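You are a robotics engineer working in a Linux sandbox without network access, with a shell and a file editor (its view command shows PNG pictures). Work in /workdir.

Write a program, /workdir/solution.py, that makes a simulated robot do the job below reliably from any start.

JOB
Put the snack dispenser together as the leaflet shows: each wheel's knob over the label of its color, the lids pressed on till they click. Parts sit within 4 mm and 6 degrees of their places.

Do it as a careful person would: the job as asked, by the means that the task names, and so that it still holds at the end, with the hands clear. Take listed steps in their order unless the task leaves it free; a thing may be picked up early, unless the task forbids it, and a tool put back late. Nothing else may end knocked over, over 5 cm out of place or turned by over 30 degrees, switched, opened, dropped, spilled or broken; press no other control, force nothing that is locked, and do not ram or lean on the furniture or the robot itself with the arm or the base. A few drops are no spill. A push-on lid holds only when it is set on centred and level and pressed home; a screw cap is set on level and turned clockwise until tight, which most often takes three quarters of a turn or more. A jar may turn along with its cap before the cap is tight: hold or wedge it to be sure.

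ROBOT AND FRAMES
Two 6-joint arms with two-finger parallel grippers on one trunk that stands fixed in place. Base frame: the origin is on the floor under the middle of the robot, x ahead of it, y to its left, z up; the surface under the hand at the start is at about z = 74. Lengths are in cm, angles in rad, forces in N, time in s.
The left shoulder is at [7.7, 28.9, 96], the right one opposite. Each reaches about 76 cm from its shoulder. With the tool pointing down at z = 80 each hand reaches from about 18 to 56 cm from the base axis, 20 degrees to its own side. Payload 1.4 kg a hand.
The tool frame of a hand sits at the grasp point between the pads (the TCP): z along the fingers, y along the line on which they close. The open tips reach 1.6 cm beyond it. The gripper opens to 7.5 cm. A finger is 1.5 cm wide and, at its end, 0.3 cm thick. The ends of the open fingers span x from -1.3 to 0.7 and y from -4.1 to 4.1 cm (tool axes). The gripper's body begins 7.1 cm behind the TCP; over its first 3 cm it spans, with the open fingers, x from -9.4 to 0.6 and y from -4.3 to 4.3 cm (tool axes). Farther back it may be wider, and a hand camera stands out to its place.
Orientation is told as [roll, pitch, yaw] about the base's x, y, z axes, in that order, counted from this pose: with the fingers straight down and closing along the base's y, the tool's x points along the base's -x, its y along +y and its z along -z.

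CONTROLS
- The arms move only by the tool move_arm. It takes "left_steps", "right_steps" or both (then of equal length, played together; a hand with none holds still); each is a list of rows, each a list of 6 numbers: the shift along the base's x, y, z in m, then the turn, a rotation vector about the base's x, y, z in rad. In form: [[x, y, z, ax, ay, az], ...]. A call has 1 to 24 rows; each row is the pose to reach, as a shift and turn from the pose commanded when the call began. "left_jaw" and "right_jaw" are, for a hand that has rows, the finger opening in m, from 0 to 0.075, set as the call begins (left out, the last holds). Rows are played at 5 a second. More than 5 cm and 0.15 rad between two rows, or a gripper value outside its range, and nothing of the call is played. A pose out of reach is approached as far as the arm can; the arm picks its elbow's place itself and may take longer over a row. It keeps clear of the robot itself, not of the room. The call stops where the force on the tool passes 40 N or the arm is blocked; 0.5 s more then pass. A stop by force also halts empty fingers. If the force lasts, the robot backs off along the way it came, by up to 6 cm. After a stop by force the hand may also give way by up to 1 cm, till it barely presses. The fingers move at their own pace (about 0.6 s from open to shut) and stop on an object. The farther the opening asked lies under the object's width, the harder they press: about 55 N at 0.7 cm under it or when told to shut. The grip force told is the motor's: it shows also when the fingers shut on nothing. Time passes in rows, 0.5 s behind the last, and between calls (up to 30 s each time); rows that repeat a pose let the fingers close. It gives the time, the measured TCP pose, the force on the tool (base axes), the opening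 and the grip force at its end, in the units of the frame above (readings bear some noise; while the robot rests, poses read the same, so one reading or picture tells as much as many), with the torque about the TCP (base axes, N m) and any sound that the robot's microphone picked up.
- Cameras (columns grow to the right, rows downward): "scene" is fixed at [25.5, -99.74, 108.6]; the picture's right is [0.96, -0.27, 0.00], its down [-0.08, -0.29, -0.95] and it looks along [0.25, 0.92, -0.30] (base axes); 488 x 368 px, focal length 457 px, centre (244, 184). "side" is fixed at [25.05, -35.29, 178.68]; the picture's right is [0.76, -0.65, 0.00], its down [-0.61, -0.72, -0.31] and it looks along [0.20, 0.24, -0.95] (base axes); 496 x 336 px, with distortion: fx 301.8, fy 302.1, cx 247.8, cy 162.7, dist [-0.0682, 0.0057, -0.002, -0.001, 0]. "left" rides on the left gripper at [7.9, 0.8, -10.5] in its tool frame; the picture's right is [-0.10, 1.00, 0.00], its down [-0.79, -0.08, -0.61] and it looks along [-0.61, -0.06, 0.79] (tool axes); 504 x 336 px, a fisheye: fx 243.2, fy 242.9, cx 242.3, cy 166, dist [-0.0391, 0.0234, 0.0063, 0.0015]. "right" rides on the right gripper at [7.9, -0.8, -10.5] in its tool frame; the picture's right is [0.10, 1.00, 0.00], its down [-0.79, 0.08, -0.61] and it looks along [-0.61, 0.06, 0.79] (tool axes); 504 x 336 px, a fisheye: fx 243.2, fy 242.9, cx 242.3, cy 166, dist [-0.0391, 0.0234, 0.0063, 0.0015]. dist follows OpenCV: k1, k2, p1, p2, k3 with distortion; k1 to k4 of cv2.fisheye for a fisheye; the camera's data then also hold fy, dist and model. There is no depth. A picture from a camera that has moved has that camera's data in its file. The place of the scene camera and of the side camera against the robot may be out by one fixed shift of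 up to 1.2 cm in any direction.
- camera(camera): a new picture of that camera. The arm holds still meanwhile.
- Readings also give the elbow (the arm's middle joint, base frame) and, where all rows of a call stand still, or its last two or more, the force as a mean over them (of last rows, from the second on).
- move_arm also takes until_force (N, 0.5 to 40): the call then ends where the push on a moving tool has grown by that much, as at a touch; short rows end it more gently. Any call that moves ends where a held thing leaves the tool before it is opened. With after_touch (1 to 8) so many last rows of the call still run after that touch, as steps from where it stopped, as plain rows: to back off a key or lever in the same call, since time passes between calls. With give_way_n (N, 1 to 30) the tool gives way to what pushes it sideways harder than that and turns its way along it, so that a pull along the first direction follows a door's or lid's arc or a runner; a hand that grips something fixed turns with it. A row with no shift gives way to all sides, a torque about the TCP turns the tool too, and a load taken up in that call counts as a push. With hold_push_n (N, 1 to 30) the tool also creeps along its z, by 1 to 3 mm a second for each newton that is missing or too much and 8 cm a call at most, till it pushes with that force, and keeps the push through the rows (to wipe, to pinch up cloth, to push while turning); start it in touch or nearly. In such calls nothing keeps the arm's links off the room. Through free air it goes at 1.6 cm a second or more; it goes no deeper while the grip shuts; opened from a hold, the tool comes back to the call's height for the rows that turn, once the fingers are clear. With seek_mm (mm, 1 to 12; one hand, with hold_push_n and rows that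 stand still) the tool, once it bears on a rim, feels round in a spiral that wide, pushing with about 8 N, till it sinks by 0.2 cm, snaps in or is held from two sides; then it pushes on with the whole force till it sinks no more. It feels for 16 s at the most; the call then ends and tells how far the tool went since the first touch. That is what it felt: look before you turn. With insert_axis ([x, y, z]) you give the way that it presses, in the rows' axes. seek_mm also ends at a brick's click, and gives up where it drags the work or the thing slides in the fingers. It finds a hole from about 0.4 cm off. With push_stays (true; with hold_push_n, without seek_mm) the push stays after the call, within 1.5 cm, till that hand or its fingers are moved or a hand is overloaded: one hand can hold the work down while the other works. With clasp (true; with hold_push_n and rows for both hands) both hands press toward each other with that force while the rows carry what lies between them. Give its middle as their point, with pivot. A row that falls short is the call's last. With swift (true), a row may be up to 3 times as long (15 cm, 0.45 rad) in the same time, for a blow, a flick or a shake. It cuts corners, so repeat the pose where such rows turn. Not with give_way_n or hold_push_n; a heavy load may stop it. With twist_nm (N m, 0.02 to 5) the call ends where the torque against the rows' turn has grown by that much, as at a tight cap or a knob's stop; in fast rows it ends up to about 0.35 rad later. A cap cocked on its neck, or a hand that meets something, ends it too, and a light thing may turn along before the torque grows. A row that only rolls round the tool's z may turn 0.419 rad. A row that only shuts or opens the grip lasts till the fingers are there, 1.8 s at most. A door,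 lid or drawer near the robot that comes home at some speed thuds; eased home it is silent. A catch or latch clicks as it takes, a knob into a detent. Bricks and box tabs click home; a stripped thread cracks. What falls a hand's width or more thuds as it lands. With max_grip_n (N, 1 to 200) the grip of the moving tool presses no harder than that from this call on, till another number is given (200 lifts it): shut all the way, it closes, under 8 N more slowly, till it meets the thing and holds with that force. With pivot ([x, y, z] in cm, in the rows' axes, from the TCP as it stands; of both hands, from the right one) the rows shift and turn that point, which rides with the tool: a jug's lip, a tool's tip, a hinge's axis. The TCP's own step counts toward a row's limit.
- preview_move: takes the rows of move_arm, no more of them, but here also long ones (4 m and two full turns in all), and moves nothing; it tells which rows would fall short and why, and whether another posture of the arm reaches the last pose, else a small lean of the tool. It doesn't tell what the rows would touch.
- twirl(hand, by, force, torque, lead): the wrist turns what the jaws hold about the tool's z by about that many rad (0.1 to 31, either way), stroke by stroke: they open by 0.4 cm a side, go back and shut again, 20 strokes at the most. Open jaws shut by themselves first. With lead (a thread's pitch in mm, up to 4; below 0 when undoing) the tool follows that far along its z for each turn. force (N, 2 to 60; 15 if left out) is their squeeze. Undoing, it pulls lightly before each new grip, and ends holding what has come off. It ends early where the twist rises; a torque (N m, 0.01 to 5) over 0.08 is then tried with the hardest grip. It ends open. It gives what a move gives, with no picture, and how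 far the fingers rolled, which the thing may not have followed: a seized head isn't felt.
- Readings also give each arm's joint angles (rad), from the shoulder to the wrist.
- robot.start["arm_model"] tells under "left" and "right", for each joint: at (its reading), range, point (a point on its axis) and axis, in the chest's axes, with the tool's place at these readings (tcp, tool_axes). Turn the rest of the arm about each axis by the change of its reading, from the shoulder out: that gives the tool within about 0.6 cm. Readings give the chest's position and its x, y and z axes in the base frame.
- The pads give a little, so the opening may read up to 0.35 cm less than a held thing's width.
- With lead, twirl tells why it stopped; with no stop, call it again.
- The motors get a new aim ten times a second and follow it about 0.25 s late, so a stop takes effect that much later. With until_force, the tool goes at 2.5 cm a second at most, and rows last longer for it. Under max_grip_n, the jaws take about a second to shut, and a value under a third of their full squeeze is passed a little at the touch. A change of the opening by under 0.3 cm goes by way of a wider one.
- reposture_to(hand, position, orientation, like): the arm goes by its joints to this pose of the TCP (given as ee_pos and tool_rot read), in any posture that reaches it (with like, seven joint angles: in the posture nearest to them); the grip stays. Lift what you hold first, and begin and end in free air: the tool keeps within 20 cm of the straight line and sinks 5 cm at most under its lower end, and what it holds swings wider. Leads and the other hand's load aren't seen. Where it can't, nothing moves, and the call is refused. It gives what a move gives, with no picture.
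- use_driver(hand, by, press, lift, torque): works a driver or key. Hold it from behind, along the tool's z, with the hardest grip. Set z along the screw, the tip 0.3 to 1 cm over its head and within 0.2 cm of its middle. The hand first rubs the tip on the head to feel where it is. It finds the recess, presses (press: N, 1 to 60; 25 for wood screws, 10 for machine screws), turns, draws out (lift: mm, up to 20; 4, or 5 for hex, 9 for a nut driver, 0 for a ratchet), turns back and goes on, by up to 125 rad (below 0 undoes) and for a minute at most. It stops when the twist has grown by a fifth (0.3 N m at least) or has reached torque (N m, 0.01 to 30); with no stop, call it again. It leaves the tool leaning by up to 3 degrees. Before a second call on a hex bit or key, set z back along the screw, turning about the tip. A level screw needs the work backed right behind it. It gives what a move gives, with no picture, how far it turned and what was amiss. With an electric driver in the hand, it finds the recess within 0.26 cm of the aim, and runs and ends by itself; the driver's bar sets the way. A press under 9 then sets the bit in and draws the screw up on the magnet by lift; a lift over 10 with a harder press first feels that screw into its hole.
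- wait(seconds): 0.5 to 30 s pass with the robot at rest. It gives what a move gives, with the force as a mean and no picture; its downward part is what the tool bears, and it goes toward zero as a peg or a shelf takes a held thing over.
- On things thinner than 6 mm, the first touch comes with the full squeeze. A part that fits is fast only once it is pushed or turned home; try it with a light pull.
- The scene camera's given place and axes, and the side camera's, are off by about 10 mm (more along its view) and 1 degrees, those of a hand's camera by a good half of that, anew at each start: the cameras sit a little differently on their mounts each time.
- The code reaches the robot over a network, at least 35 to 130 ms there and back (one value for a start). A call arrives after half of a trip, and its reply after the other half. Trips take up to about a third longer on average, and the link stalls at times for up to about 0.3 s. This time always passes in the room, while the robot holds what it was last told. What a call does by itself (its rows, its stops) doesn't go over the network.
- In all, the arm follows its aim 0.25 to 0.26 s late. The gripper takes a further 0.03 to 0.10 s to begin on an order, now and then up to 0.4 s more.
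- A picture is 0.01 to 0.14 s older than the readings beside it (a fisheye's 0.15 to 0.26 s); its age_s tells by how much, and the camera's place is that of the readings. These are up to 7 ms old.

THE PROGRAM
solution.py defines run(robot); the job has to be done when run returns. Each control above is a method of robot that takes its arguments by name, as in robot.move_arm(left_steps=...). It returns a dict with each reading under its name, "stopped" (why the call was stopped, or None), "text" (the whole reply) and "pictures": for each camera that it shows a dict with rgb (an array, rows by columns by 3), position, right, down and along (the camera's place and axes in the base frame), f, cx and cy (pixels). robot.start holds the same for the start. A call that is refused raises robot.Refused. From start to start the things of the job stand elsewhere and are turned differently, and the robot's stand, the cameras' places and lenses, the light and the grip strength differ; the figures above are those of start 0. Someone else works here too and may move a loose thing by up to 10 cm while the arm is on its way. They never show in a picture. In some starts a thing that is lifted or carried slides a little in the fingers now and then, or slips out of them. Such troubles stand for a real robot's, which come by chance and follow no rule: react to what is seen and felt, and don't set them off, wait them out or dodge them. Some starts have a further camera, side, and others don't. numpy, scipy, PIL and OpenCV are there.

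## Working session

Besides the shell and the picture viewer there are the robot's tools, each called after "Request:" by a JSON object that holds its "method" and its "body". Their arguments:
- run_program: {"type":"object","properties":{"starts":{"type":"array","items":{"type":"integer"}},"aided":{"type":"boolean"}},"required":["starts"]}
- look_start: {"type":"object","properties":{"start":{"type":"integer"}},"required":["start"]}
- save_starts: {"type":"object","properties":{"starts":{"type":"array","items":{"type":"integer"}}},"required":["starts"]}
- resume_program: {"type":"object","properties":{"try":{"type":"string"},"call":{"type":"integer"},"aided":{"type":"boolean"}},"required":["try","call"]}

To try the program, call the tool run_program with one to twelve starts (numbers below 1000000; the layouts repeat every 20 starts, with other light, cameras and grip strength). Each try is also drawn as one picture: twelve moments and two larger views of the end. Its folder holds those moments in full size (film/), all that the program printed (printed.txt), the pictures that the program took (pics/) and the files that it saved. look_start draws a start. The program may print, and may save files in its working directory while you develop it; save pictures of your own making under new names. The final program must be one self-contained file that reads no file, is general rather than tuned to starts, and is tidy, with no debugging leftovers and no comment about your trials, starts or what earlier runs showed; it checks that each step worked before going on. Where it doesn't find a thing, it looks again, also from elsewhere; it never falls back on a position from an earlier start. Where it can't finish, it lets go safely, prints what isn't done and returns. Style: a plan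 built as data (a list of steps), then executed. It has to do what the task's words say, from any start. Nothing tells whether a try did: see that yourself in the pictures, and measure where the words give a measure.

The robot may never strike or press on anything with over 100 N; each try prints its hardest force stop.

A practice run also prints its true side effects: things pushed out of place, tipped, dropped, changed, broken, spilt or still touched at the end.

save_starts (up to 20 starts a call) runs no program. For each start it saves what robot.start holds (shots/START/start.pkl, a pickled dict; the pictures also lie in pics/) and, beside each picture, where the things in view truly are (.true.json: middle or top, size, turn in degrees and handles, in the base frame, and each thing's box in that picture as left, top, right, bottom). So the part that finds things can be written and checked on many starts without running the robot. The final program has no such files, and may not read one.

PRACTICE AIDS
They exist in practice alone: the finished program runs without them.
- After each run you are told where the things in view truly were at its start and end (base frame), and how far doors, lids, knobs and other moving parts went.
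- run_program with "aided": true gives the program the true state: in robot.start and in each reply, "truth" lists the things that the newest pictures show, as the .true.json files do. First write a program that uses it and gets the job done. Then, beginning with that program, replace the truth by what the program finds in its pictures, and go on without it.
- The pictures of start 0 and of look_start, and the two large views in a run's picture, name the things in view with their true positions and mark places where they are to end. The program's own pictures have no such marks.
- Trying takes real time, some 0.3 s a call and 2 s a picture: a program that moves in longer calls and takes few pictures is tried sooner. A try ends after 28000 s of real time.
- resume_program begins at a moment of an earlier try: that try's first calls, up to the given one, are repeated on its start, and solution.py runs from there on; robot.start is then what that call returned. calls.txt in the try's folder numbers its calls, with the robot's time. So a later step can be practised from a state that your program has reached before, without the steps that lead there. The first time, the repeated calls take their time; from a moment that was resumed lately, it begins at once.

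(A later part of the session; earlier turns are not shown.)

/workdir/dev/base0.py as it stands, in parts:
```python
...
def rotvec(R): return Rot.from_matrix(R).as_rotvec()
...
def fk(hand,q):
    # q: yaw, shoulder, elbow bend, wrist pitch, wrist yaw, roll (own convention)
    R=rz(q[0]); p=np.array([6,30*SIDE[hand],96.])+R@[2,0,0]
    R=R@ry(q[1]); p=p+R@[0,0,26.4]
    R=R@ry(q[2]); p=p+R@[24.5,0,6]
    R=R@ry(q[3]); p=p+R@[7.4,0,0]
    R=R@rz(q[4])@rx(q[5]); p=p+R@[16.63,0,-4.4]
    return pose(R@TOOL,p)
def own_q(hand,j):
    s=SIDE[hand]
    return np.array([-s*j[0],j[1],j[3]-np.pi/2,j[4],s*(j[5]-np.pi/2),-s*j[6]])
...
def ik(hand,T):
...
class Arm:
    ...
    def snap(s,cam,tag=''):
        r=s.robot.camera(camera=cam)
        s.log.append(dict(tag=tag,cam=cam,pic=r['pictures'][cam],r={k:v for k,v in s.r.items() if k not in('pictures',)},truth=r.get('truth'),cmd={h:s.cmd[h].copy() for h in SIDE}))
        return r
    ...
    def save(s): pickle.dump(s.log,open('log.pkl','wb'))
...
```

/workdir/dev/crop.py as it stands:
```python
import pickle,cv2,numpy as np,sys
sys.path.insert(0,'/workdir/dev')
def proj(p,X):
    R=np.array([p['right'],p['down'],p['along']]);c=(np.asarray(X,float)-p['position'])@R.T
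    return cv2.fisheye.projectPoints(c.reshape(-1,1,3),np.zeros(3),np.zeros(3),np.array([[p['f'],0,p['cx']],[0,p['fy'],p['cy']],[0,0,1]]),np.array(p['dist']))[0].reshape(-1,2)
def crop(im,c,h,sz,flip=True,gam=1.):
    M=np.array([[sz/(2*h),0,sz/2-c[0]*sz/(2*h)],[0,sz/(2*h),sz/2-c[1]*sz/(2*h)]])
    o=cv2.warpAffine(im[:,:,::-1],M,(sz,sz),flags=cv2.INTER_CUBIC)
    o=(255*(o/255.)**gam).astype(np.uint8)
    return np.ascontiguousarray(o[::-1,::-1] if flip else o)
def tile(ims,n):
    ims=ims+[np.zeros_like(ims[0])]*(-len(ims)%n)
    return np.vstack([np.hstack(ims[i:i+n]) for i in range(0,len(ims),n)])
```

View /workdir/v/a.png

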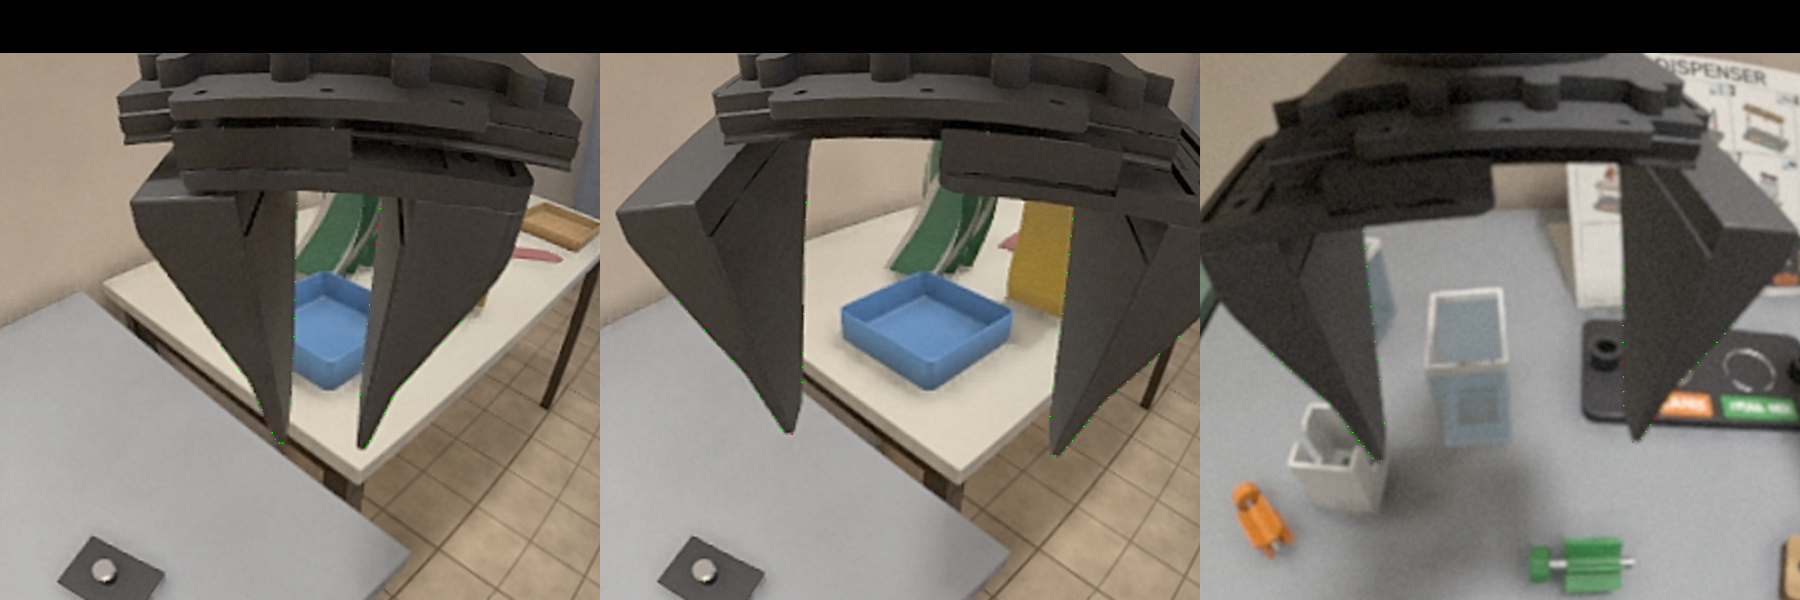

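```bash
cd /workdir; python3 -c "
exec(open('dev/crop.py').read())
ims=[]
for s in [1,2,3,4,6,7,8,9,11,12,13,14,15,16,17,18]:
    h='left' if s%4 else 'right'
    im=np.ascontiguousarray(cv2.imread(f'shots/{s}/pics/000_{h}.png')[::-1,::-1][40:,14:-14]); cv2.putText(im,str(s),(5,25),0,1,(0,255,255),2); ims.append(im)
cv2.imwrite('v/a.png',tile(ims,4))
"
```

```text
(no output)
```

View /workdir/v/a.png

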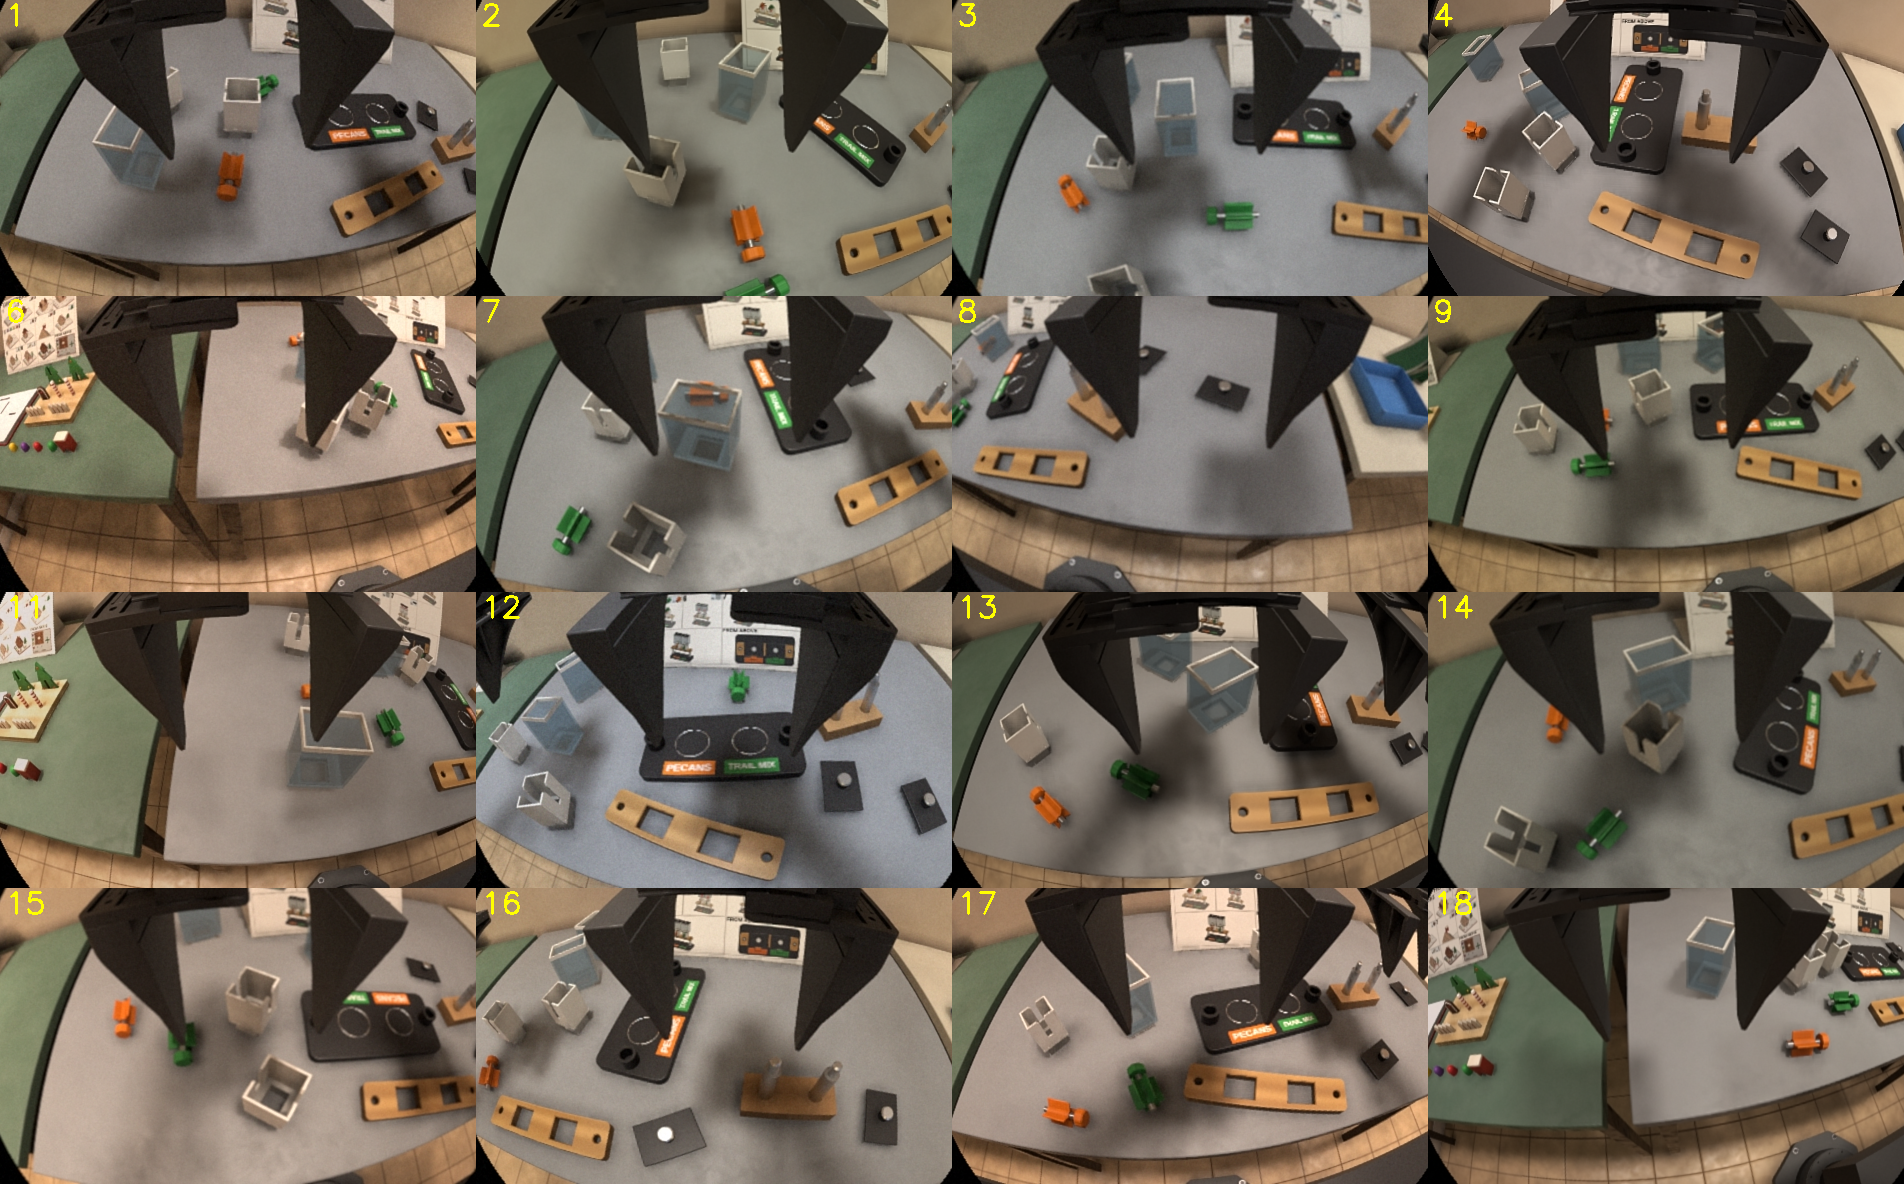

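```bash
mkdir -p /workdir/dev/src && cd /workdir/dev/src && cat > 1_geom.py <<'E'
"""Assembles the snack dispenser.

The hand cameras fit edge models of the parts. A Kalman filter keeps the parts'
poses together with each arm's errors. Lengths are in cm, angles in rad.
"""
import cv2
import numpy as np
from scipy.spatial import ConvexHull
from scipy.spatial.transform import Rotation

TABLE = 74.0
SIDE = {'left': 1.0, 'right': -1.0}
OTHER = {'left': 'right', 'right': 'left'}
DEG = np.pi / 180
UP = np.array([0.0, 0.0, 1.0])


class Trouble(Exception):
    """A step did not work out."""


# ------------------------------------------------------------------ geometry

def rot(vector):
    return cv2.Rodrigues(np.asarray(vector, float))[0]


def rx(angle):
    return rot([angle, 0, 0])


def ry(angle):
    return rot([0, angle, 0])


def rz(angle):
    return rot([0, 0, angle])


def pose(R=None, p=(0, 0, 0)):
    T = np.eye(4)
    if R is not None:
        T[:3, :3] = R
    T[:3, 3] = p
    return T


def inv(T):
    return pose(T[:3, :3].T, -T[:3, :3].T @ T[:3, 3])


def place(T, points):
    """Points moved by a pose, or by each of a stack of poses."""
    return np.asarray(points, float) @ np.swapaxes(T[..., :3, :3], -1, -2) + T[..., None, :3, 3]


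def shifted(T, shift):
    out = T.copy()
    out[..., :3, 3] += shift
    return out


def twist(T, step):
    """T shifted by step[:3] and turned about its own origin by step[3:]."""
    return pose(rot(step[3:]) @ T[:3, :3], T[:3, 3] + step[:3])


def gap(A, B):
    """The twist that takes B to A."""
    return np.r_[A[:3, 3] - B[:3, 3], Rotation.from_matrix(A[:3, :3] @ B[:3, :3].T).as_rotvec()]


def lever(arm):
    """Carries a twist over to a point that lies `arm` away."""
    A = np.eye(6)
    A[:3, 3:] = np.cross(arm, np.eye(3))
    return A


def unit(v):
    return v / (np.linalg.norm(v, axis=-1, keepdims=True) + 1e-12)


def norm(v):
    return np.linalg.norm(v, axis=-1)


def yaw_of(T):
    return np.arctan2(T[1, 0], T[0, 0])


def wrap(angle):
    return (angle + np.pi) % (2 * np.pi) - np.pi


# ---------------------------------------------------------------- kinematics

DOWN = np.diag([-1.0, 1.0, -1.0])
FLANGE = np.array([[0.0, 0, 1], [0, 1, 0], [-1, 0, 0]])
UPPER, FORE, KINK = 26.4, np.hypot(24.5, 6), np.arctan2(24.5, 6)
WRIST, HAND = 7.4, np.array([16.63, 0, -4.4])
JOINT_LOW = np.array([-2.5, -1.53, -KINK, -1.535, -1.535, -2.059])
JOINT_HIGH = np.array([2.5, 2.05, 1.48, 1.535, 1.535, 2.059])


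def shoulder(hand):
    return np.array([6.0, 30.0 * SIDE[hand], 96.0])


def forward(hand, q):
    """Tool pose for: base yaw, shoulder, elbow, wrist pitch, wrist yaw, roll."""
    R = rz(q[0])
    p = shoulder(hand) + R @ [2, 0, 0]
    for angle, link in zip(q[1:4], ([0, 0, UPPER], [24.5, 0, 6], [WRIST, 0, 0])):
        R = R @ ry(angle)
        p = p + R @ link
    R = R @ rz(q[4]) @ rx(q[5])
    return pose(R @ FLANGE, p + R @ HAND)


def inverse(hand, T):
    """Joint angles for a pose or a stack of poses; the elbow is straight where out of reach."""
    R = T[..., :3, :3] @ FLANGE.T
    w = T[..., :3, 3] - R @ HAND - shoulder(hand)
    yaw = np.arctan2(w[..., 1], w[..., 0])
    c, s = np.cos(yaw)[..., None], np.sin(yaw)[..., None]
    out, across = c * R[..., 0, :] + s * R[..., 1, :], c * R[..., 1, :] - s * R[..., 0, :]
    pitch = np.arctan2(-R[..., 2, 0], out[..., 0])
    r = np.hypot(w[..., 0], w[..., 1]) - 2 - WRIST * np.cos(pitch)
    h = w[..., 2] + WRIST * np.sin(pitch)
    bend = np.arccos(np.clip((r * r + h * h - UPPER ** 2 - FORE ** 2) / (2 * UPPER * FORE), -1, 1))
    lean = np.arctan2(r, h) - np.arctan2(FORE * np.sin(bend), UPPER + FORE * np.cos(bend))
    return np.stack([yaw, lean, bend - KINK, pitch - lean - bend + KINK,
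                     np.arcsin(np.clip(across[..., 0], -1, 1)),
                     np.arctan2(-across[..., 2], across[..., 1])], -1)


def tool_pose(point, heading, tilt, roll=0.0):
    """Fingers down, leant by `tilt` so that they point toward `heading`."""
    return pose(rz(heading) @ ry(-tilt) @ DOWN @ rz(roll), point)


def read_pose(reply, hand):
    R = Rotation.from_euler('xyz', reply[hand + '_tool_rot']).as_matrix()
    return pose(R @ DOWN, reply[hand + '_ee_pos'])


def read_joints(reply, hand):
    j, s = reply[hand + '_joint angles'], SIDE[hand]
    return np.array([-s * j[0], j[1], j[3] - np.pi / 2, j[4], s * (j[5] - np.pi / 2), -s * j[6]])

E
cd .. && cat > ex4.py <<'E'
def run(robot):
    A=Arm(robot); D=np.radians
    A.log.append(dict(tag='truth',truth=robot.start['truth'],start={k:v for k,v in robot.start.items() if k!='pictures'},pics={h:robot.start['pictures'][h] for h in SIDE}))
    V=[((33,33,102),0.05,10,0),((37,13,102),-.5,17,0),((47,36,100),.1,20,.5),((47,15,99),-.35,20,-.5),((30,45,100),.4,8,-.7)]
    order={'left':[0,1,2,3,4],'right':[1,0,3,2,4]}
    for k in range(5):
        P={}
        for h in SIDE:
            (x,y,z),az,t,ro=V[order[h][k]]; s=SIDE[h]; T=tool_pose((x,y*s,z),az*s,D(t),ro*s)
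            qa=ik(h,A.cmd[h]); qb=ik(h,T)
            if qa is None: qa=own_q(h,A.r[h+'_joint angles'])
            n=14; P[h]=[fk(h,qa+(qb-qa)*(i+1)/n) for i in range(n)]+[T]
        a={}
        for h in SIDE:
            c=A.cmd[h]; a[h+'_steps']=[list(map(float,np.r_[(T[:3,3]-c[:3,3])/100,rotvec(T[:3,:3]@c[:3,:3].T)])) for T in P[h]]; a[h+'_jaw']=0.02 if k==0 else 0.0; A.cmd[h]=P[h][-1]
        A.r=robot.move_arm(**a)
        if 'out of reach' in A.r['text']: print(k,A.r['text'][-500:])
        for h in SIDE: A.snap(h,'over')
    A.save()
E
cat base0.py ex4.py > ../solution.py; python3 -c "
exec(open('base0.py').read()); D=np.radians
for (x,y,z),az,t,ro in [((33,33,102),0.05,10,0),((37,13,102),-.5,17,0),((47,36,100),.1,20,.5),((47,15,99),-.35,20,-.5),((30,45,100),.4,8,-.7)]: print(ik('left',tool_pose((x,y,z),az,D(t),ro)))
"
```

```text
[ 0.11  0.02  0.06  1.32 -0.01  0.06]
[-0.5   0.22 -0.16  1.21  0.   -0.  ]
[ 0.09  0.38 -0.28  1.12  0.    0.49]
[-0.3   0.48 -0.37  1.12 -0.02 -0.45]
[ 0.65  0.07  0.1   1.27 -0.03 -0.46]
```

Request:
{"method": "run_program", "body": {"starts": [0,1,2,4,6,8,11,12,14,15,16,18], "aided": true}}

```text
start 0: the program ran to its end; ended at 18 s after 15 calls; force stops 0; side effects: none; picture: runs/006_start0/film.png
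truly, at the start (base frame, cm): dispenser foot middle [55.1, -7.0, 75.9], turned -115.0 degrees; bridge board middle [37.0, -12.7, 74.8], turned -99.0 degrees; steel leg middle [47.8, -31.0, 79.6], turned -111.0 degrees; chute middle [62.2, 19.2, 78.4], turned -62.0 degrees; orange paddle wheel middle [33.9, 18.9, 75.6], turned 101.0 degrees; clear canister middle [75.5, 11.2, 79.6], turned 46.0 degrees; steel leg middle [45.3, -37.5, 79.6], turned -111.0 degrees; chute middle [38.7, 30.7, 78.4], turned 86.0 degrees; green paddle wheel middle [32.9, 9.6, 75.9], turned -92.0 degrees; clear canister middle [51.3, 19.4, 79.6], turned 60.0 degrees; canister lid middle [35.1, -36.3, 75.3], turned 77.0 degrees; canister lid middle [38.7, -52.8, 75.3], turned -164.0 degrees; packing block middle [46.5, -34.2, 75.3], turned -111.0 degrees
truly, at the end (base frame, cm): dispenser foot middle [55.1, -7.0, 75.9], turned -115.0 degrees; bridge board middle [37.0, -12.7, 74.8], turned -99.0 degrees; steel leg middle [47.8, -31.0, 79.6], turned -111.0 degrees; chute middle [62.2, 19.2, 78.4], turned -62.0 degrees; orange paddle wheel middle [33.9, 18.9, 75.6], turned 101.0 degrees; clear canister middle [75.5, 11.2, 79.6], turned 46.0 degrees; steel leg middle [45.3, -37.5, 79.6], turned -111.0 degrees; chute middle [38.7, 30.7, 78.4], turned 86.0 degrees; green paddle wheel middle [32.9, 9.6, 75.9], turned -92.0 degrees; clear canister middle [51.3, 19.4, 79.6], turned 60.0 degrees; canister lid middle [35.1, -36.3, 75.3], turned 77.0 degrees; canister lid middle [38.7, -52.8, 75.3], turned -164.0 degrees; packing block middle [46.5, -34.2, 75.3], turned -111.0 degrees; candy chimney middle [37.5, 76.5, 76.0], turned -90.0 degrees

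start 1: the program ran to its end; ended at 20 s after 15 calls; force stops 0; side effects: none; picture: runs/006_start1/film.png
truly, at the start (base frame, cm): dispenser foot middle [52.0, -14.1, 75.9], turned -86.0 degrees; bridge board middle [34.7, -15.4, 74.8], turned 102.0 degrees; steel leg middle [42.1, -34.4, 79.6], turned -87.0 degrees; chute middle [55.2, 23.6, 78.4], turned 55.0 degrees; orange paddle wheel middle [40.1, 11.4, 75.6], turned -101.0 degrees; clear canister middle [64.6, -9.2, 79.6], turned 82.0 degrees; steel leg middle [42.5, -41.4, 79.6], turned -87.0 degrees; chute middle [50.2, 9.5, 78.4], turned 176.0 degrees; green paddle wheel middle [59.4, 5.1, 75.9], turned 36.0 degrees; clear canister middle [42.2, 24.6, 79.6], turned 170.0 degrees; canister lid middle [33.0, -40.9, 75.3], turned 71.0 degrees; canister lid middle [52.9, -35.9, 75.3], turned -35.0 degrees; packing block middle [42.3, -37.9, 75.3], turned -87.0 degrees
truly, at the end (base frame, cm): dispenser foot middle [52.0, -14.1, 75.9], turned -86.0 degrees; bridge board middle [34.7, -15.4, 74.8], turned 102.0 degrees; steel leg middle [42.1, -34.4, 79.6], turned -87.0 degrees; chute middle [55.2, 23.6, 78.4], turned 55.0 degrees; orange paddle wheel middle [40.1, 11.4, 75.6], turned -101.0 degrees; clear canister middle [64.6, -9.2, 79.6], turned 82.0 degrees; steel leg middle [42.5, -41.4, 79.6], turned -87.0 degrees; chute middle [50.2, 9.5, 78.4], turned 176.0 degrees; green paddle wheel middle [59.4, 5.1, 75.9], turned 36.0 degrees; clear canister middle [42.2, 24.6, 79.6], turned 170.0 degrees; canister lid middle [33.0, -40.9, 75.3], turned 71.0 degrees; canister lid middle [52.9, -35.9, 75.3], turned -35.0 degrees; packing block middle [42.3, -37.9, 75.3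], turned -87.0 degrees; candy chimney middle [37.5, 76.5, 76.0], turned -90.0 degrees

start 2: the program ran to its end; ended at 19 s after 15 calls; force stops 0; side effects: none; picture: runs/006_start2/film.png
truly, at the start (base frame, cm): dispenser foot middle [52.8, -9.5, 75.9], turned -150.0 degrees; bridge board middle [29.1, -10.8, 74.8], turned -95.0 degrees; steel leg middle [46.5, -29.6, 79.6], turned -72.0 degrees; chute middle [44.4, 23.6, 78.4], turned 159.0 degrees; orange paddle wheel middle [36.4, 13.3, 75.6], turned -87.0 degrees; clear canister middle [60.3, 9.3, 79.6], turned 145.0 degrees; steel leg middle [48.7, -36.2, 79.6], turned -72.0 degrees; chute middle [71.0, 21.3, 78.4], turned 0.0 degrees; green paddle wheel middle [28.0, 13.9, 75.9], turned 15.0 degrees; clear canister middle [57.4, 32.2, 79.6], turned -104.0 degrees; canister lid middle [29.4, -30.1, 75.3], turned -11.0 degrees; canister lid middle [36.2, -54.6, 75.3], turned 105.0 degrees; packing block middle [47.6, -32.9, 75.3], turned -72.0 degrees
truly, at the end (base frame, cm): dispenser foot middle [52.8, -9.5, 75.9], turned -150.0 degrees; bridge board middle [29.1, -10.8, 74.8], turned -95.0 degrees; steel leg middle [46.5, -29.6, 79.6], turned -72.0 degrees; chute middle [44.4, 23.6, 78.4], turned 159.0 degrees; orange paddle wheel middle [36.4, 13.3, 75.6], turned -87.0 degrees; clear canister middle [60.3, 9.3, 79.6], turned 145.0 degrees; steel leg middle [48.7, -36.2, 79.6], turned -72.0 degrees; chute middle [71.0, 21.3, 78.4], turned 0.0 degrees; green paddle wheel middle [28.0, 13.9, 75.9], turned 15.0 degrees; clear canister middle [57.4, 32.2, 79.6], turned -104.0 degrees; canister lid middle [29.4, -30.1, 75.3], turned -11.0 degrees; canister lid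 middle [36.2, -54.6, 75.3], turned 105.0 degrees; packing block middle [47.6, -32.9, 75.3], turned -72.0 degrees; candy chimney middle [32.5, 81.5, 76.0], turned -90.0 degrees

start 4: the program ran to its end; ended at 19 s after 15 calls; force stops 0; side effects: none; picture: runs/006_start4/film.png
truly, at the start (base frame, cm): dispenser foot middle [49.5, 5.0, 75.9], turned 180.0 degrees; bridge board middle [26.5, -4.4, 74.8], turned 78.0 degrees; steel leg middle [46.0, -6.4, 79.6], turned -91.0 degrees; chute middle [36.6, 17.6, 78.4], turned -115.0 degrees; orange paddle wheel middle [37.6, 43.5, 75.6], turned 0.0 degrees; clear canister middle [47.0, 23.2, 79.6], turned -46.0 degrees; steel leg middle [45.8, -13.4, 79.6], turned -91.0 degrees; chute middle [25.6, 22.1, 78.4], turned -85.0 degrees; green paddle wheel middle [59.4, 24.5, 75.9], turned 8.0 degrees; clear canister middle [58.7, 55.8, 79.6], turned 4.0 degrees; canister lid middle [40.1, -26.2, 75.3], turned 41.0 degrees; canister lid middle [27.9, -29.4, 75.3], turned -124.0 degrees; packing block middle [45.9, -9.9, 75.3], turned -91.0 degrees
truly, at the end (base frame, cm): dispenser foot middle [49.5, 5.0, 75.9], turned 180.0 degrees; bridge board middle [26.5, -4.4, 74.8], turned 78.0 degrees; steel leg middle [46.0, -6.4, 79.6], turned -91.0 degrees; chute middle [36.6, 17.6, 78.4], turned -115.0 degrees; orange paddle wheel middle [37.6, 43.5, 75.6], turned 0.0 degrees; clear canister middle [47.0, 23.2, 79.6], turned -46.0 degrees; steel leg middle [45.8, -13.4, 79.6], turned -91.0 degrees; chute middle [25.6, 22.1, 78.4], turned -85.0 degrees; green paddle wheel middle [59.4, 24.5, 75.9], turned 8.0 degrees; clear canister middle [58.7, 55.8, 79.6], turned 4.0 degrees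; canister lid middle [40.1, -26.2, 75.3], turned 41.0 degrees; canister lid middle [27.9, -29.4, 75.3], turned -124.0 degrees; blue tub middle [46.5, -69.0, 76.5], turned -90.0 degrees

start 6: the program ran to its end; ended at 19 s after 15 calls; force stops 0; side effects: none; picture: runs/006_start6/film.png
truly, at the start (base frame, cm): dispenser foot middle [58.9, -8.6, 75.9], turned 155.0 degrees; bridge board middle [38.6, -7.2, 74.8], turned -91.0 degrees; steel leg middle [45.5, -27.3, 79.6], turned -97.0 degrees; chute middle [41.2, 34.5, 78.4], turned 50.0 degrees; orange paddle wheel middle [73.2, 29.0, 75.6], turned -169.0 degrees; clear canister middle [57.6, 29.8, 79.6], turned 59.0 degrees; steel leg middle [44.6, -34.3, 79.6], turned -97.0 degrees; chute middle [44.4, 24.2, 78.4], turned 52.0 degrees; green paddle wheel middle [49.8, 16.4, 75.9], turned 86.0 degrees; clear canister middle [69.5, 13.4, 79.6], turned -161.0 degrees; canister lid middle [56.6, -30.0, 75.3], turned -142.0 degrees; canister lid middle [54.9, -47.6, 75.3], turned -86.0 degrees; packing block middle [45.1, -30.8, 75.3], turned -97.0 degrees; candy chimney middle [42.5, 81.5, 76.0], turned -90.0 degrees
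truly, at the end (base frame, cm): dispenser foot middle [58.9, -8.6, 75.9], turned 155.0 degrees; bridge board middle [38.6, -7.2, 74.8], turned -91.0 degrees; steel leg middle [45.5, -27.3, 79.6], turned -97.0 degrees; chute middle [41.2, 34.5, 78.4], turned 50.0 degrees; orange paddle wheel middle [73.2, 29.0, 75.6], turned -169.0 degrees; clear canister middle [57.6, 29.8, 79.6], turned 59.0 degrees; steel leg middle [44.6, -34.3, 79.6], turned -97.0 degrees; chute middle [44.4, 24.2, 78.4], turned 52.0 degrees; green paddle wheel middle [49.8, 16.4, 75.9], turned 86.0 degrees; clear canister middle [69.5, 13.4, 79.6], turned -161.0 degrees; canister lid middle [56.6, -30.0, 75.3], turned -142.0 degrees; canister lid middle [54.9, -47.6, 75.3], turned -86.0 degrees; packing block middle [45.1, -30.8, 75.3], turned -97.0 degrees; candy chimney middle [42.5, 81.5, 76.0], turned -90.0 degrees

start 8: the program ran to its end; ended at 20 s after 15 calls; force stops 0; side effects: none; picture: runs/006_start8/film.png
truly, at the start (base frame, cm): dispenser foot middle [55.7, 3.2, 75.9], turned -165.0 degrees; bridge board middle [33.1, -11.8, 74.8], turned 95.0 degrees; steel leg middle [47.1, -20.2, 79.6], turned -118.0 degrees; chute middle [32.2, 36.6, 78.4], turned 0.0 degrees; orange paddle wheel middle [70.0, 32.3, 75.6], turned 92.0 degrees; clear canister middle [66.5, 22.7, 79.6], turned 155.0 degrees; steel leg middle [43.9, -26.4, 79.6], turned -118.0 degrees; chute middle [50.8, 23.9, 78.4], turned 118.0 degrees; green paddle wheel middle [41.5, 17.7, 75.9], turned 79.0 degrees; clear canister middle [43.7, 37.1, 79.6], turned -7.0 degrees; canister lid middle [60.2, -27.7, 75.3], turned -24.0 degrees; canister lid middle [51.9, -44.2, 75.3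], turned 71.0 degrees; packing block middle [45.5, -23.3, 75.3], turned -118.0 degrees
truly, at the end (base frame, cm): dispenser foot middle [55.7, 3.2, 75.9], turned -165.0 degrees; bridge board middle [33.1, -11.8, 74.8], turned 95.0 degrees; steel leg middle [47.1, -20.2, 79.6], turned -118.0 degrees; chute middle [32.2, 36.6, 78.4], turned 0.0 degrees; orange paddle wheel middle [70.0, 32.3, 75.6], turned 92.0 degrees; clear canister middle [66.5, 22.7, 79.6], turned 155.0 degrees; steel leg middle [43.9, -26.4, 79.6], turned -118.0 degrees; chute middle [50.8, 23.9, 78.4], turned 118.0 degrees; green paddle wheel middle [41.5, 17.7, 75.9], turned 79.0 degrees; clear canister middle [43.7, 37.1, 79.6], turned -7.0 degrees; canister lid middle [60.2, -27.7, 75.3], turned -24.0 degrees; canister lid middle [51.9, -44.2, 75.3], turned 71.0 degrees; packing block middle [45.5, -23.3, 75.3], turned -118.0 degrees

start 11: the program ran to its end; ended at 19 s after 15 calls; force stops 0; side effects: none; picture: runs/006_start11/film.png
truly, at the start (base frame, cm): dispenser foot middle [50.0, -12.2, 75.9], turned -1.0 degrees; bridge board middle [31.8, -3.8, 74.8], turned -91.0 degrees; steel leg middle [54.9, -29.3, 79.6], turned -78.0 degrees; chute middle [59.5, 0.3, 78.4], turned -147.0 degrees; orange paddle wheel middle [51.6, 28.4, 75.6], turned -176.0 degrees; clear canister middle [61.6, 10.9, 79.6], turned -86.0 degrees; steel leg middle [56.4, -36.2, 79.6], turned -78.0 degrees; chute middle [67.0, 30.5, 78.4], turned 72.0 degrees; green paddle wheel middle [43.0, 16.1, 75.9], turned -85.0 degrees; clear canister middle [35.3, 33.0, 79.6], turned -96.0 degrees; canister lid middle [39.3, -30.2, 75.3], turned 162.0 degrees; canister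 lid middle [33.5, -44.0, 75.3], turned -170.0 degrees; packing block middle [55.6, -32.7, 75.3], turned -78.0 degrees; candy chimney middle [32.5, 81.5, 76.0], turned -90.0 degrees
truly, at the end (base frame, cm): dispenser foot middle [50.0, -12.2, 75.9], turned -1.0 degrees; bridge board middle [31.8, -3.8, 74.8], turned -91.0 degrees; steel leg middle [54.9, -29.3, 79.6], turned -78.0 degrees; chute middle [59.5, 0.3, 78.4], turned -147.0 degrees; orange paddle wheel middle [51.6, 28.4, 75.6], turned -176.0 degrees; clear canister middle [61.6, 10.9, 79.6], turned -86.0 degrees; steel leg middle [56.4, -36.2, 79.6], turned -78.0 degrees; chute middle [67.0, 30.5, 78.4], turned 72.0 degrees; green paddle wheel middle [43.0, 16.1, 75.9], turned -85.0 degrees; clear canister middle [35.3, 33.0, 79.6], turned -96.0 degrees; canister lid middle [39.3, -30.2, 75.3], turned 162.0 degrees; canister lid middle [33.5, -44.0, 75.3], turned -170.0 degrees; packing block middle [55.6, -32.7, 75.3], turned -78.0 degrees; candy chimney middle [32.5, 81.5, 76.0], turned -90.0 degrees

start 12: the program ran to its end; ended at 18 s after 15 calls; force stops 0; side effects: none; picture: runs/006_start12/film.png
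truly, at the start (base frame, cm): dispenser foot middle [47.3, -3.2, 75.9], turned -85.0 degrees; bridge board middle [31.9, -0.4, 74.8], turned -103.0 degrees; steel leg middle [52.5, -22.7, 79.6], turned -72.0 degrees; chute middle [30.8, 21.4, 78.4], turned -160.0 degrees; orange paddle wheel middle [63.8, 20.8, 75.6], turned 27.0 degrees; clear canister middle [45.5, 29.6, 79.6], turned -92.0 degrees; steel leg middle [54.6, -29.4, 79.6], turned -72.0 degrees; chute middle [40.9, 43.6, 78.4], turned 84.0 degrees; green paddle wheel middle [62.0, -5.1, 75.9], turned -89.0 degrees; clear canister middle [63.1, 33.9, 79.6], turned -37.0 degrees; canister lid middle [40.0, -21.8, 75.3], turned -2.0 degrees; canister lid middle [35.4, -36.1, 75.3], turned -170.0 degrees; packing block middle [53.6, -26.0, 75.3], turned -72.0 degrees
truly, at the end (base frame, cm): dispenser foot middle [47.3, -3.2, 75.9], turned -85.0 degrees; bridge board middle [31.9, -0.4, 74.8], turned -103.0 degrees; steel leg middle [52.5, -22.7, 79.6], turned -72.0 degrees; chute middle [30.8, 21.4, 78.4], turned -160.0 degrees; orange paddle wheel middle [63.8, 20.8, 75.6], turned 27.0 degrees; clear canister middle [45.5, 29.6, 79.6], turned -92.0 degrees; steel leg middle [54.6, -29.4, 79.6], turned -72.0 degrees; chute middle [40.9, 43.6, 78.4], turned 84.0 degrees; green paddle wheel middle [62.0, -5.1, 75.9], turned -89.0 degrees; clear canister middle [63.1, 33.9, 79.6], turned -37.0 degrees; canister lid middle [40.0, -21.8, 75.3], turned -2.0 degrees; canister lid middle [35.4, -36.1, 75.3], turned -170.0 degrees; packing block middle [53.6, -26.0, 75.3], turned -72.0 degrees

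start 14: the program ran to its end; ended at 19 s after 15 calls; force stops 0; side effects: none; picture: runs/006_start14/film.png
truly, at the start (base frame, cm): dispenser foot middle [45.6, -9.4, 75.9], turned -34.0 degrees; bridge board middle [24.2, -15.0, 74.8], turned -98.0 degrees; steel leg middle [52.5, -29.5, 79.6], turned -86.0 degrees; chute middle [29.0, 30.8, 78.4], turned 160.0 degrees; orange paddle wheel middle [50.5, 30.0, 75.6], turned -90.0 degrees; clear canister middle [52.9, 11.5, 79.6], turned -71.0 degrees; steel leg middle [52.9, -36.4, 79.6], turned -86.0 degrees; chute middle [42.1, 13.2, 78.4], turned -133.0 degrees; green paddle wheel middle [31.0, 21.3, 75.9], turned -133.0 degrees; clear canister middle [62.8, 33.0, 79.6], turned -47.0 degrees; canister lid middle [29.3, -35.3, 75.3], turned 143.0 degrees; canister lid middle [37.2, -48.0, 75.3], turned -77.0 degrees; packing block middle [52.7, -33.0, 75.3], turned -86.0 degrees
truly, at the end (base frame, cm): dispenser foot middle [45.6, -9.4, 75.9], turned -34.0 degrees; bridge board middle [24.2, -15.0, 74.8], turned -98.0 degrees; steel leg middle [52.5, -29.5, 79.6], turned -86.0 degrees; chute middle [29.0, 30.8, 78.4], turned 160.0 degrees; orange paddle wheel middle [50.5, 30.0, 75.6], turned -90.0 degrees; clear canister middle [52.9, 11.5, 79.6], turned -71.0 degrees; steel leg middle [52.9, -36.4, 79.6], turned -86.0 degrees; chute middle [42.1, 13.2, 78.4], turned -133.0 degrees; green paddle wheel middle [31.0, 21.3, 75.9], turned -133.0 degrees; clear canister middle [62.8, 33.0, 79.6], turned -47.0 degrees; canister lid middle [29.3, -35.3, 75.3], turned 143.0 degrees; canister lid middle [37.2, -48.0, 75.3], turned -77.0 degrees; packing block middle [52.7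, -33.0, 75.3], turned -86.0 degrees; candy chimney middle [27.5, 81.5, 76.0], turned -90.0 degrees

start 15: the program ran to its end; ended at 19 s after 15 calls; force stops 0; side effects: none; picture: runs/006_start15/film.png
truly, at the start (base frame, cm): dispenser foot middle [44.3, -1.2, 75.9], turned 83.0 degrees; bridge board middle [29.5, -6.3, 74.8], turned -101.0 degrees; steel leg middle [44.0, -22.5, 79.6], turned -90.0 degrees; chute middle [34.0, 18.7, 78.4], turned -37.0 degrees; orange paddle wheel middle [50.5, 41.4, 75.6], turned -84.0 degrees; clear canister middle [58.8, 3.8, 79.6], turned -165.0 degrees; steel leg middle [44.0, -29.5, 79.6], turned -90.0 degrees; chute middle [47.7, 19.5, 78.4], turned 146.0 degrees; green paddle wheel middle [44.6, 30.5, 75.9], turned -85.0 degrees; clear canister middle [72.3, 28.1, 79.6], turned 103.0 degrees; canister lid middle [33.4, -28.6, 75.3], turned -58.0 degrees; canister lid middle [56.4, -21.9, 75.3], turned 73.0 degrees; packing block middle [44.0, -26.0, 75.3], turned -90.0 degrees
truly, at the end (base frame, cm): dispenser foot middle [44.3, -1.2, 75.9], turned 83.0 degrees; bridge board middle [29.5, -6.3, 74.8], turned -101.0 degrees; steel leg middle [44.0, -22.5, 79.6], turned -90.0 degrees; chute middle [34.0, 18.7, 78.4], turned -37.0 degrees; orange paddle wheel middle [50.5, 41.4, 75.6], turned -84.0 degrees; clear canister middle [58.8, 3.8, 79.6], turned -165.0 degrees; steel leg middle [44.0, -29.5, 79.6], turned -90.0 degrees; chute middle [47.7, 19.5, 78.4], turned 146.0 degrees; green paddle wheel middle [44.6, 30.5, 75.9], turned -85.0 degrees; clear canister middle [72.3, 28.1, 79.6], turned 103.0 degrees; canister lid middle [33.4, -28.6, 75.3], turned -58.0 degrees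; canister lid middle [56.4, -21.9, 75.3], turned 73.0 degrees; packing block middle [44.0, -26.0, 75.3], turned -90.0 degrees

start 16: the program ran to its end; ended at 20 s after 15 calls; force stops 0; side effects: none; picture: runs/006_start16/film.png
truly, at the start (base frame, cm): dispenser foot middle [53.6, -4.3, 75.9], turned -7.0 degrees; bridge board middle [29.3, 9.7, 74.8], turned 92.0 degrees; steel leg middle [38.9, -23.1, 79.6], turned -94.0 degrees; chute middle [50.3, 12.3, 78.4], turned -103.0 degrees; orange paddle wheel middle [34.9, 29.1, 75.6], turned 118.0 degrees; clear canister middle [62.5, 16.8, 79.6], turned -60.0 degrees; steel leg middle [38.5, -30.1, 79.6], turned -94.0 degrees; chute middle [45.4, 28.7, 78.4], turned 84.0 degrees; green paddle wheel middle [49.2, 37.6, 75.9], turned -133.0 degrees; clear canister middle [74.5, 16.9, 79.6], turned -12.0 degrees; canister lid middle [32.2, -10.8, 75.3], turned -62.0 degrees; canister lid middle [35.0, -41.5, 75.3], turned -14.0 degrees; packing block middle [38.7, -26.6, 75.3], turned -94.0 degrees
truly, at the end (base frame, cm): dispenser foot middle [53.6, -4.3, 75.9], turned -7.0 degrees; bridge board middle [29.3, 9.7, 74.8], turned 92.0 degrees; steel leg middle [38.9, -23.1, 79.6], turned -94.0 degrees; chute middle [50.3, 12.3, 78.4], turned -103.0 degrees; orange paddle wheel middle [34.9, 29.1, 75.6], turned 118.0 degrees; clear canister middle [62.5, 16.8, 79.6], turned -60.0 degrees; steel leg middle [38.5, -30.1, 79.6], turned -94.0 degrees; chute middle [45.4, 28.7, 78.4], turned 84.0 degrees; green paddle wheel middle [49.2, 37.6, 75.9], turned -133.0 degrees; clear canister middle [74.5, 16.9, 79.6], turned -12.0 degrees; canister lid middle [32.2, -10.8,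 75.3], turned -62.0 degrees; canister lid middle [35.0, -41.5, 75.3], turned -14.0 degrees; packing block middle [38.7, -26.6, 75.3], turned -94.0 degrees

start 18: the program ran to its end; ended at 18 s after 15 calls; force stops 0; side effects: none; picture: runs/006_start18/film.png
truly, at the start (base frame, cm): dispenser foot middle [54.1, 1.7, 75.9], turned -91.0 degrees; bridge board middle [37.7, 2.6, 74.8], turned -90.0 degrees; steel leg middle [46.5, -16.4, 79.6], turned -86.0 degrees; chute middle [52.7, 20.9, 78.4], turned -162.0 degrees; orange paddle wheel middle [34.6, 36.3, 75.6], turned -6.0 degrees; clear canister middle [60.6, 31.2, 79.6], turned -159.0 degrees; steel leg middle [47.0, -23.3, 79.6], turned -86.0 degrees; chute middle [49.1, 31.2, 78.4], turned -162.0 degrees; green paddle wheel middle [41.5, 23.4, 75.9], turned -4.0 degrees; clear canister middle [51.5, 48.6, 79.6], turned -33.0 degrees; canister lid middle [59.4, -20.0, 75.3], turned -172.0 degrees; canister lid middle [53.5, -34.0, 75.3], turned -142.0 degrees; packing block middle [46.7, -19.8, 75.3], turned -86.0 degrees; candy chimney middle [37.5, 91.5, 76.0], turned -90.0 degrees
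truly, at the end (base frame, cm): dispenser foot middle [54.1, 1.7, 75.9], turned -91.0 degrees; bridge board middle [37.7, 2.6, 74.8], turned -90.0 degrees; steel leg middle [46.5, -16.4, 79.6], turned -86.0 degrees; chute middle [52.7, 20.9, 78.4], turned -162.0 degrees; orange paddle wheel middle [34.6, 36.3, 75.6], turned -6.0 degrees; clear canister middle [60.6, 31.2, 79.6], turned -159.0 degrees; steel leg middle [47.0, -23.3, 79.6], turned -86.0 degrees; chute middle [49.1, 31.2, 78.4], turned -162.0 degrees; green paddle wheel middle [41.5, 23.4, 75.9], turned -4.0 degrees; clear canister middle [51.5, 48.6, 79.6], turned -33.0 degrees; canister lid middle [59.4, -20.0, 75.3], turned -172.0 degrees; canister lid middle [53.5, -34.0, 75.3], turned -142.0 degrees; packing block middle [46.7, -19.8, 75.3], turned -86.0 degrees
```

```bash
ls /workdir/runs; du -sh /workdir/runs; df -h /workdir | tail -1
```

```text
002_start5
003_start3
004_start10
004_start5
005_start5
006_start0
006_start1
006_start11
006_start12
006_start14
006_start15
006_start16
006_start18
006_start2
006_start4
006_start6
006_start8
292M	/workdir/runs
/dev/vda        252G  1.7G   80G   3% /
```

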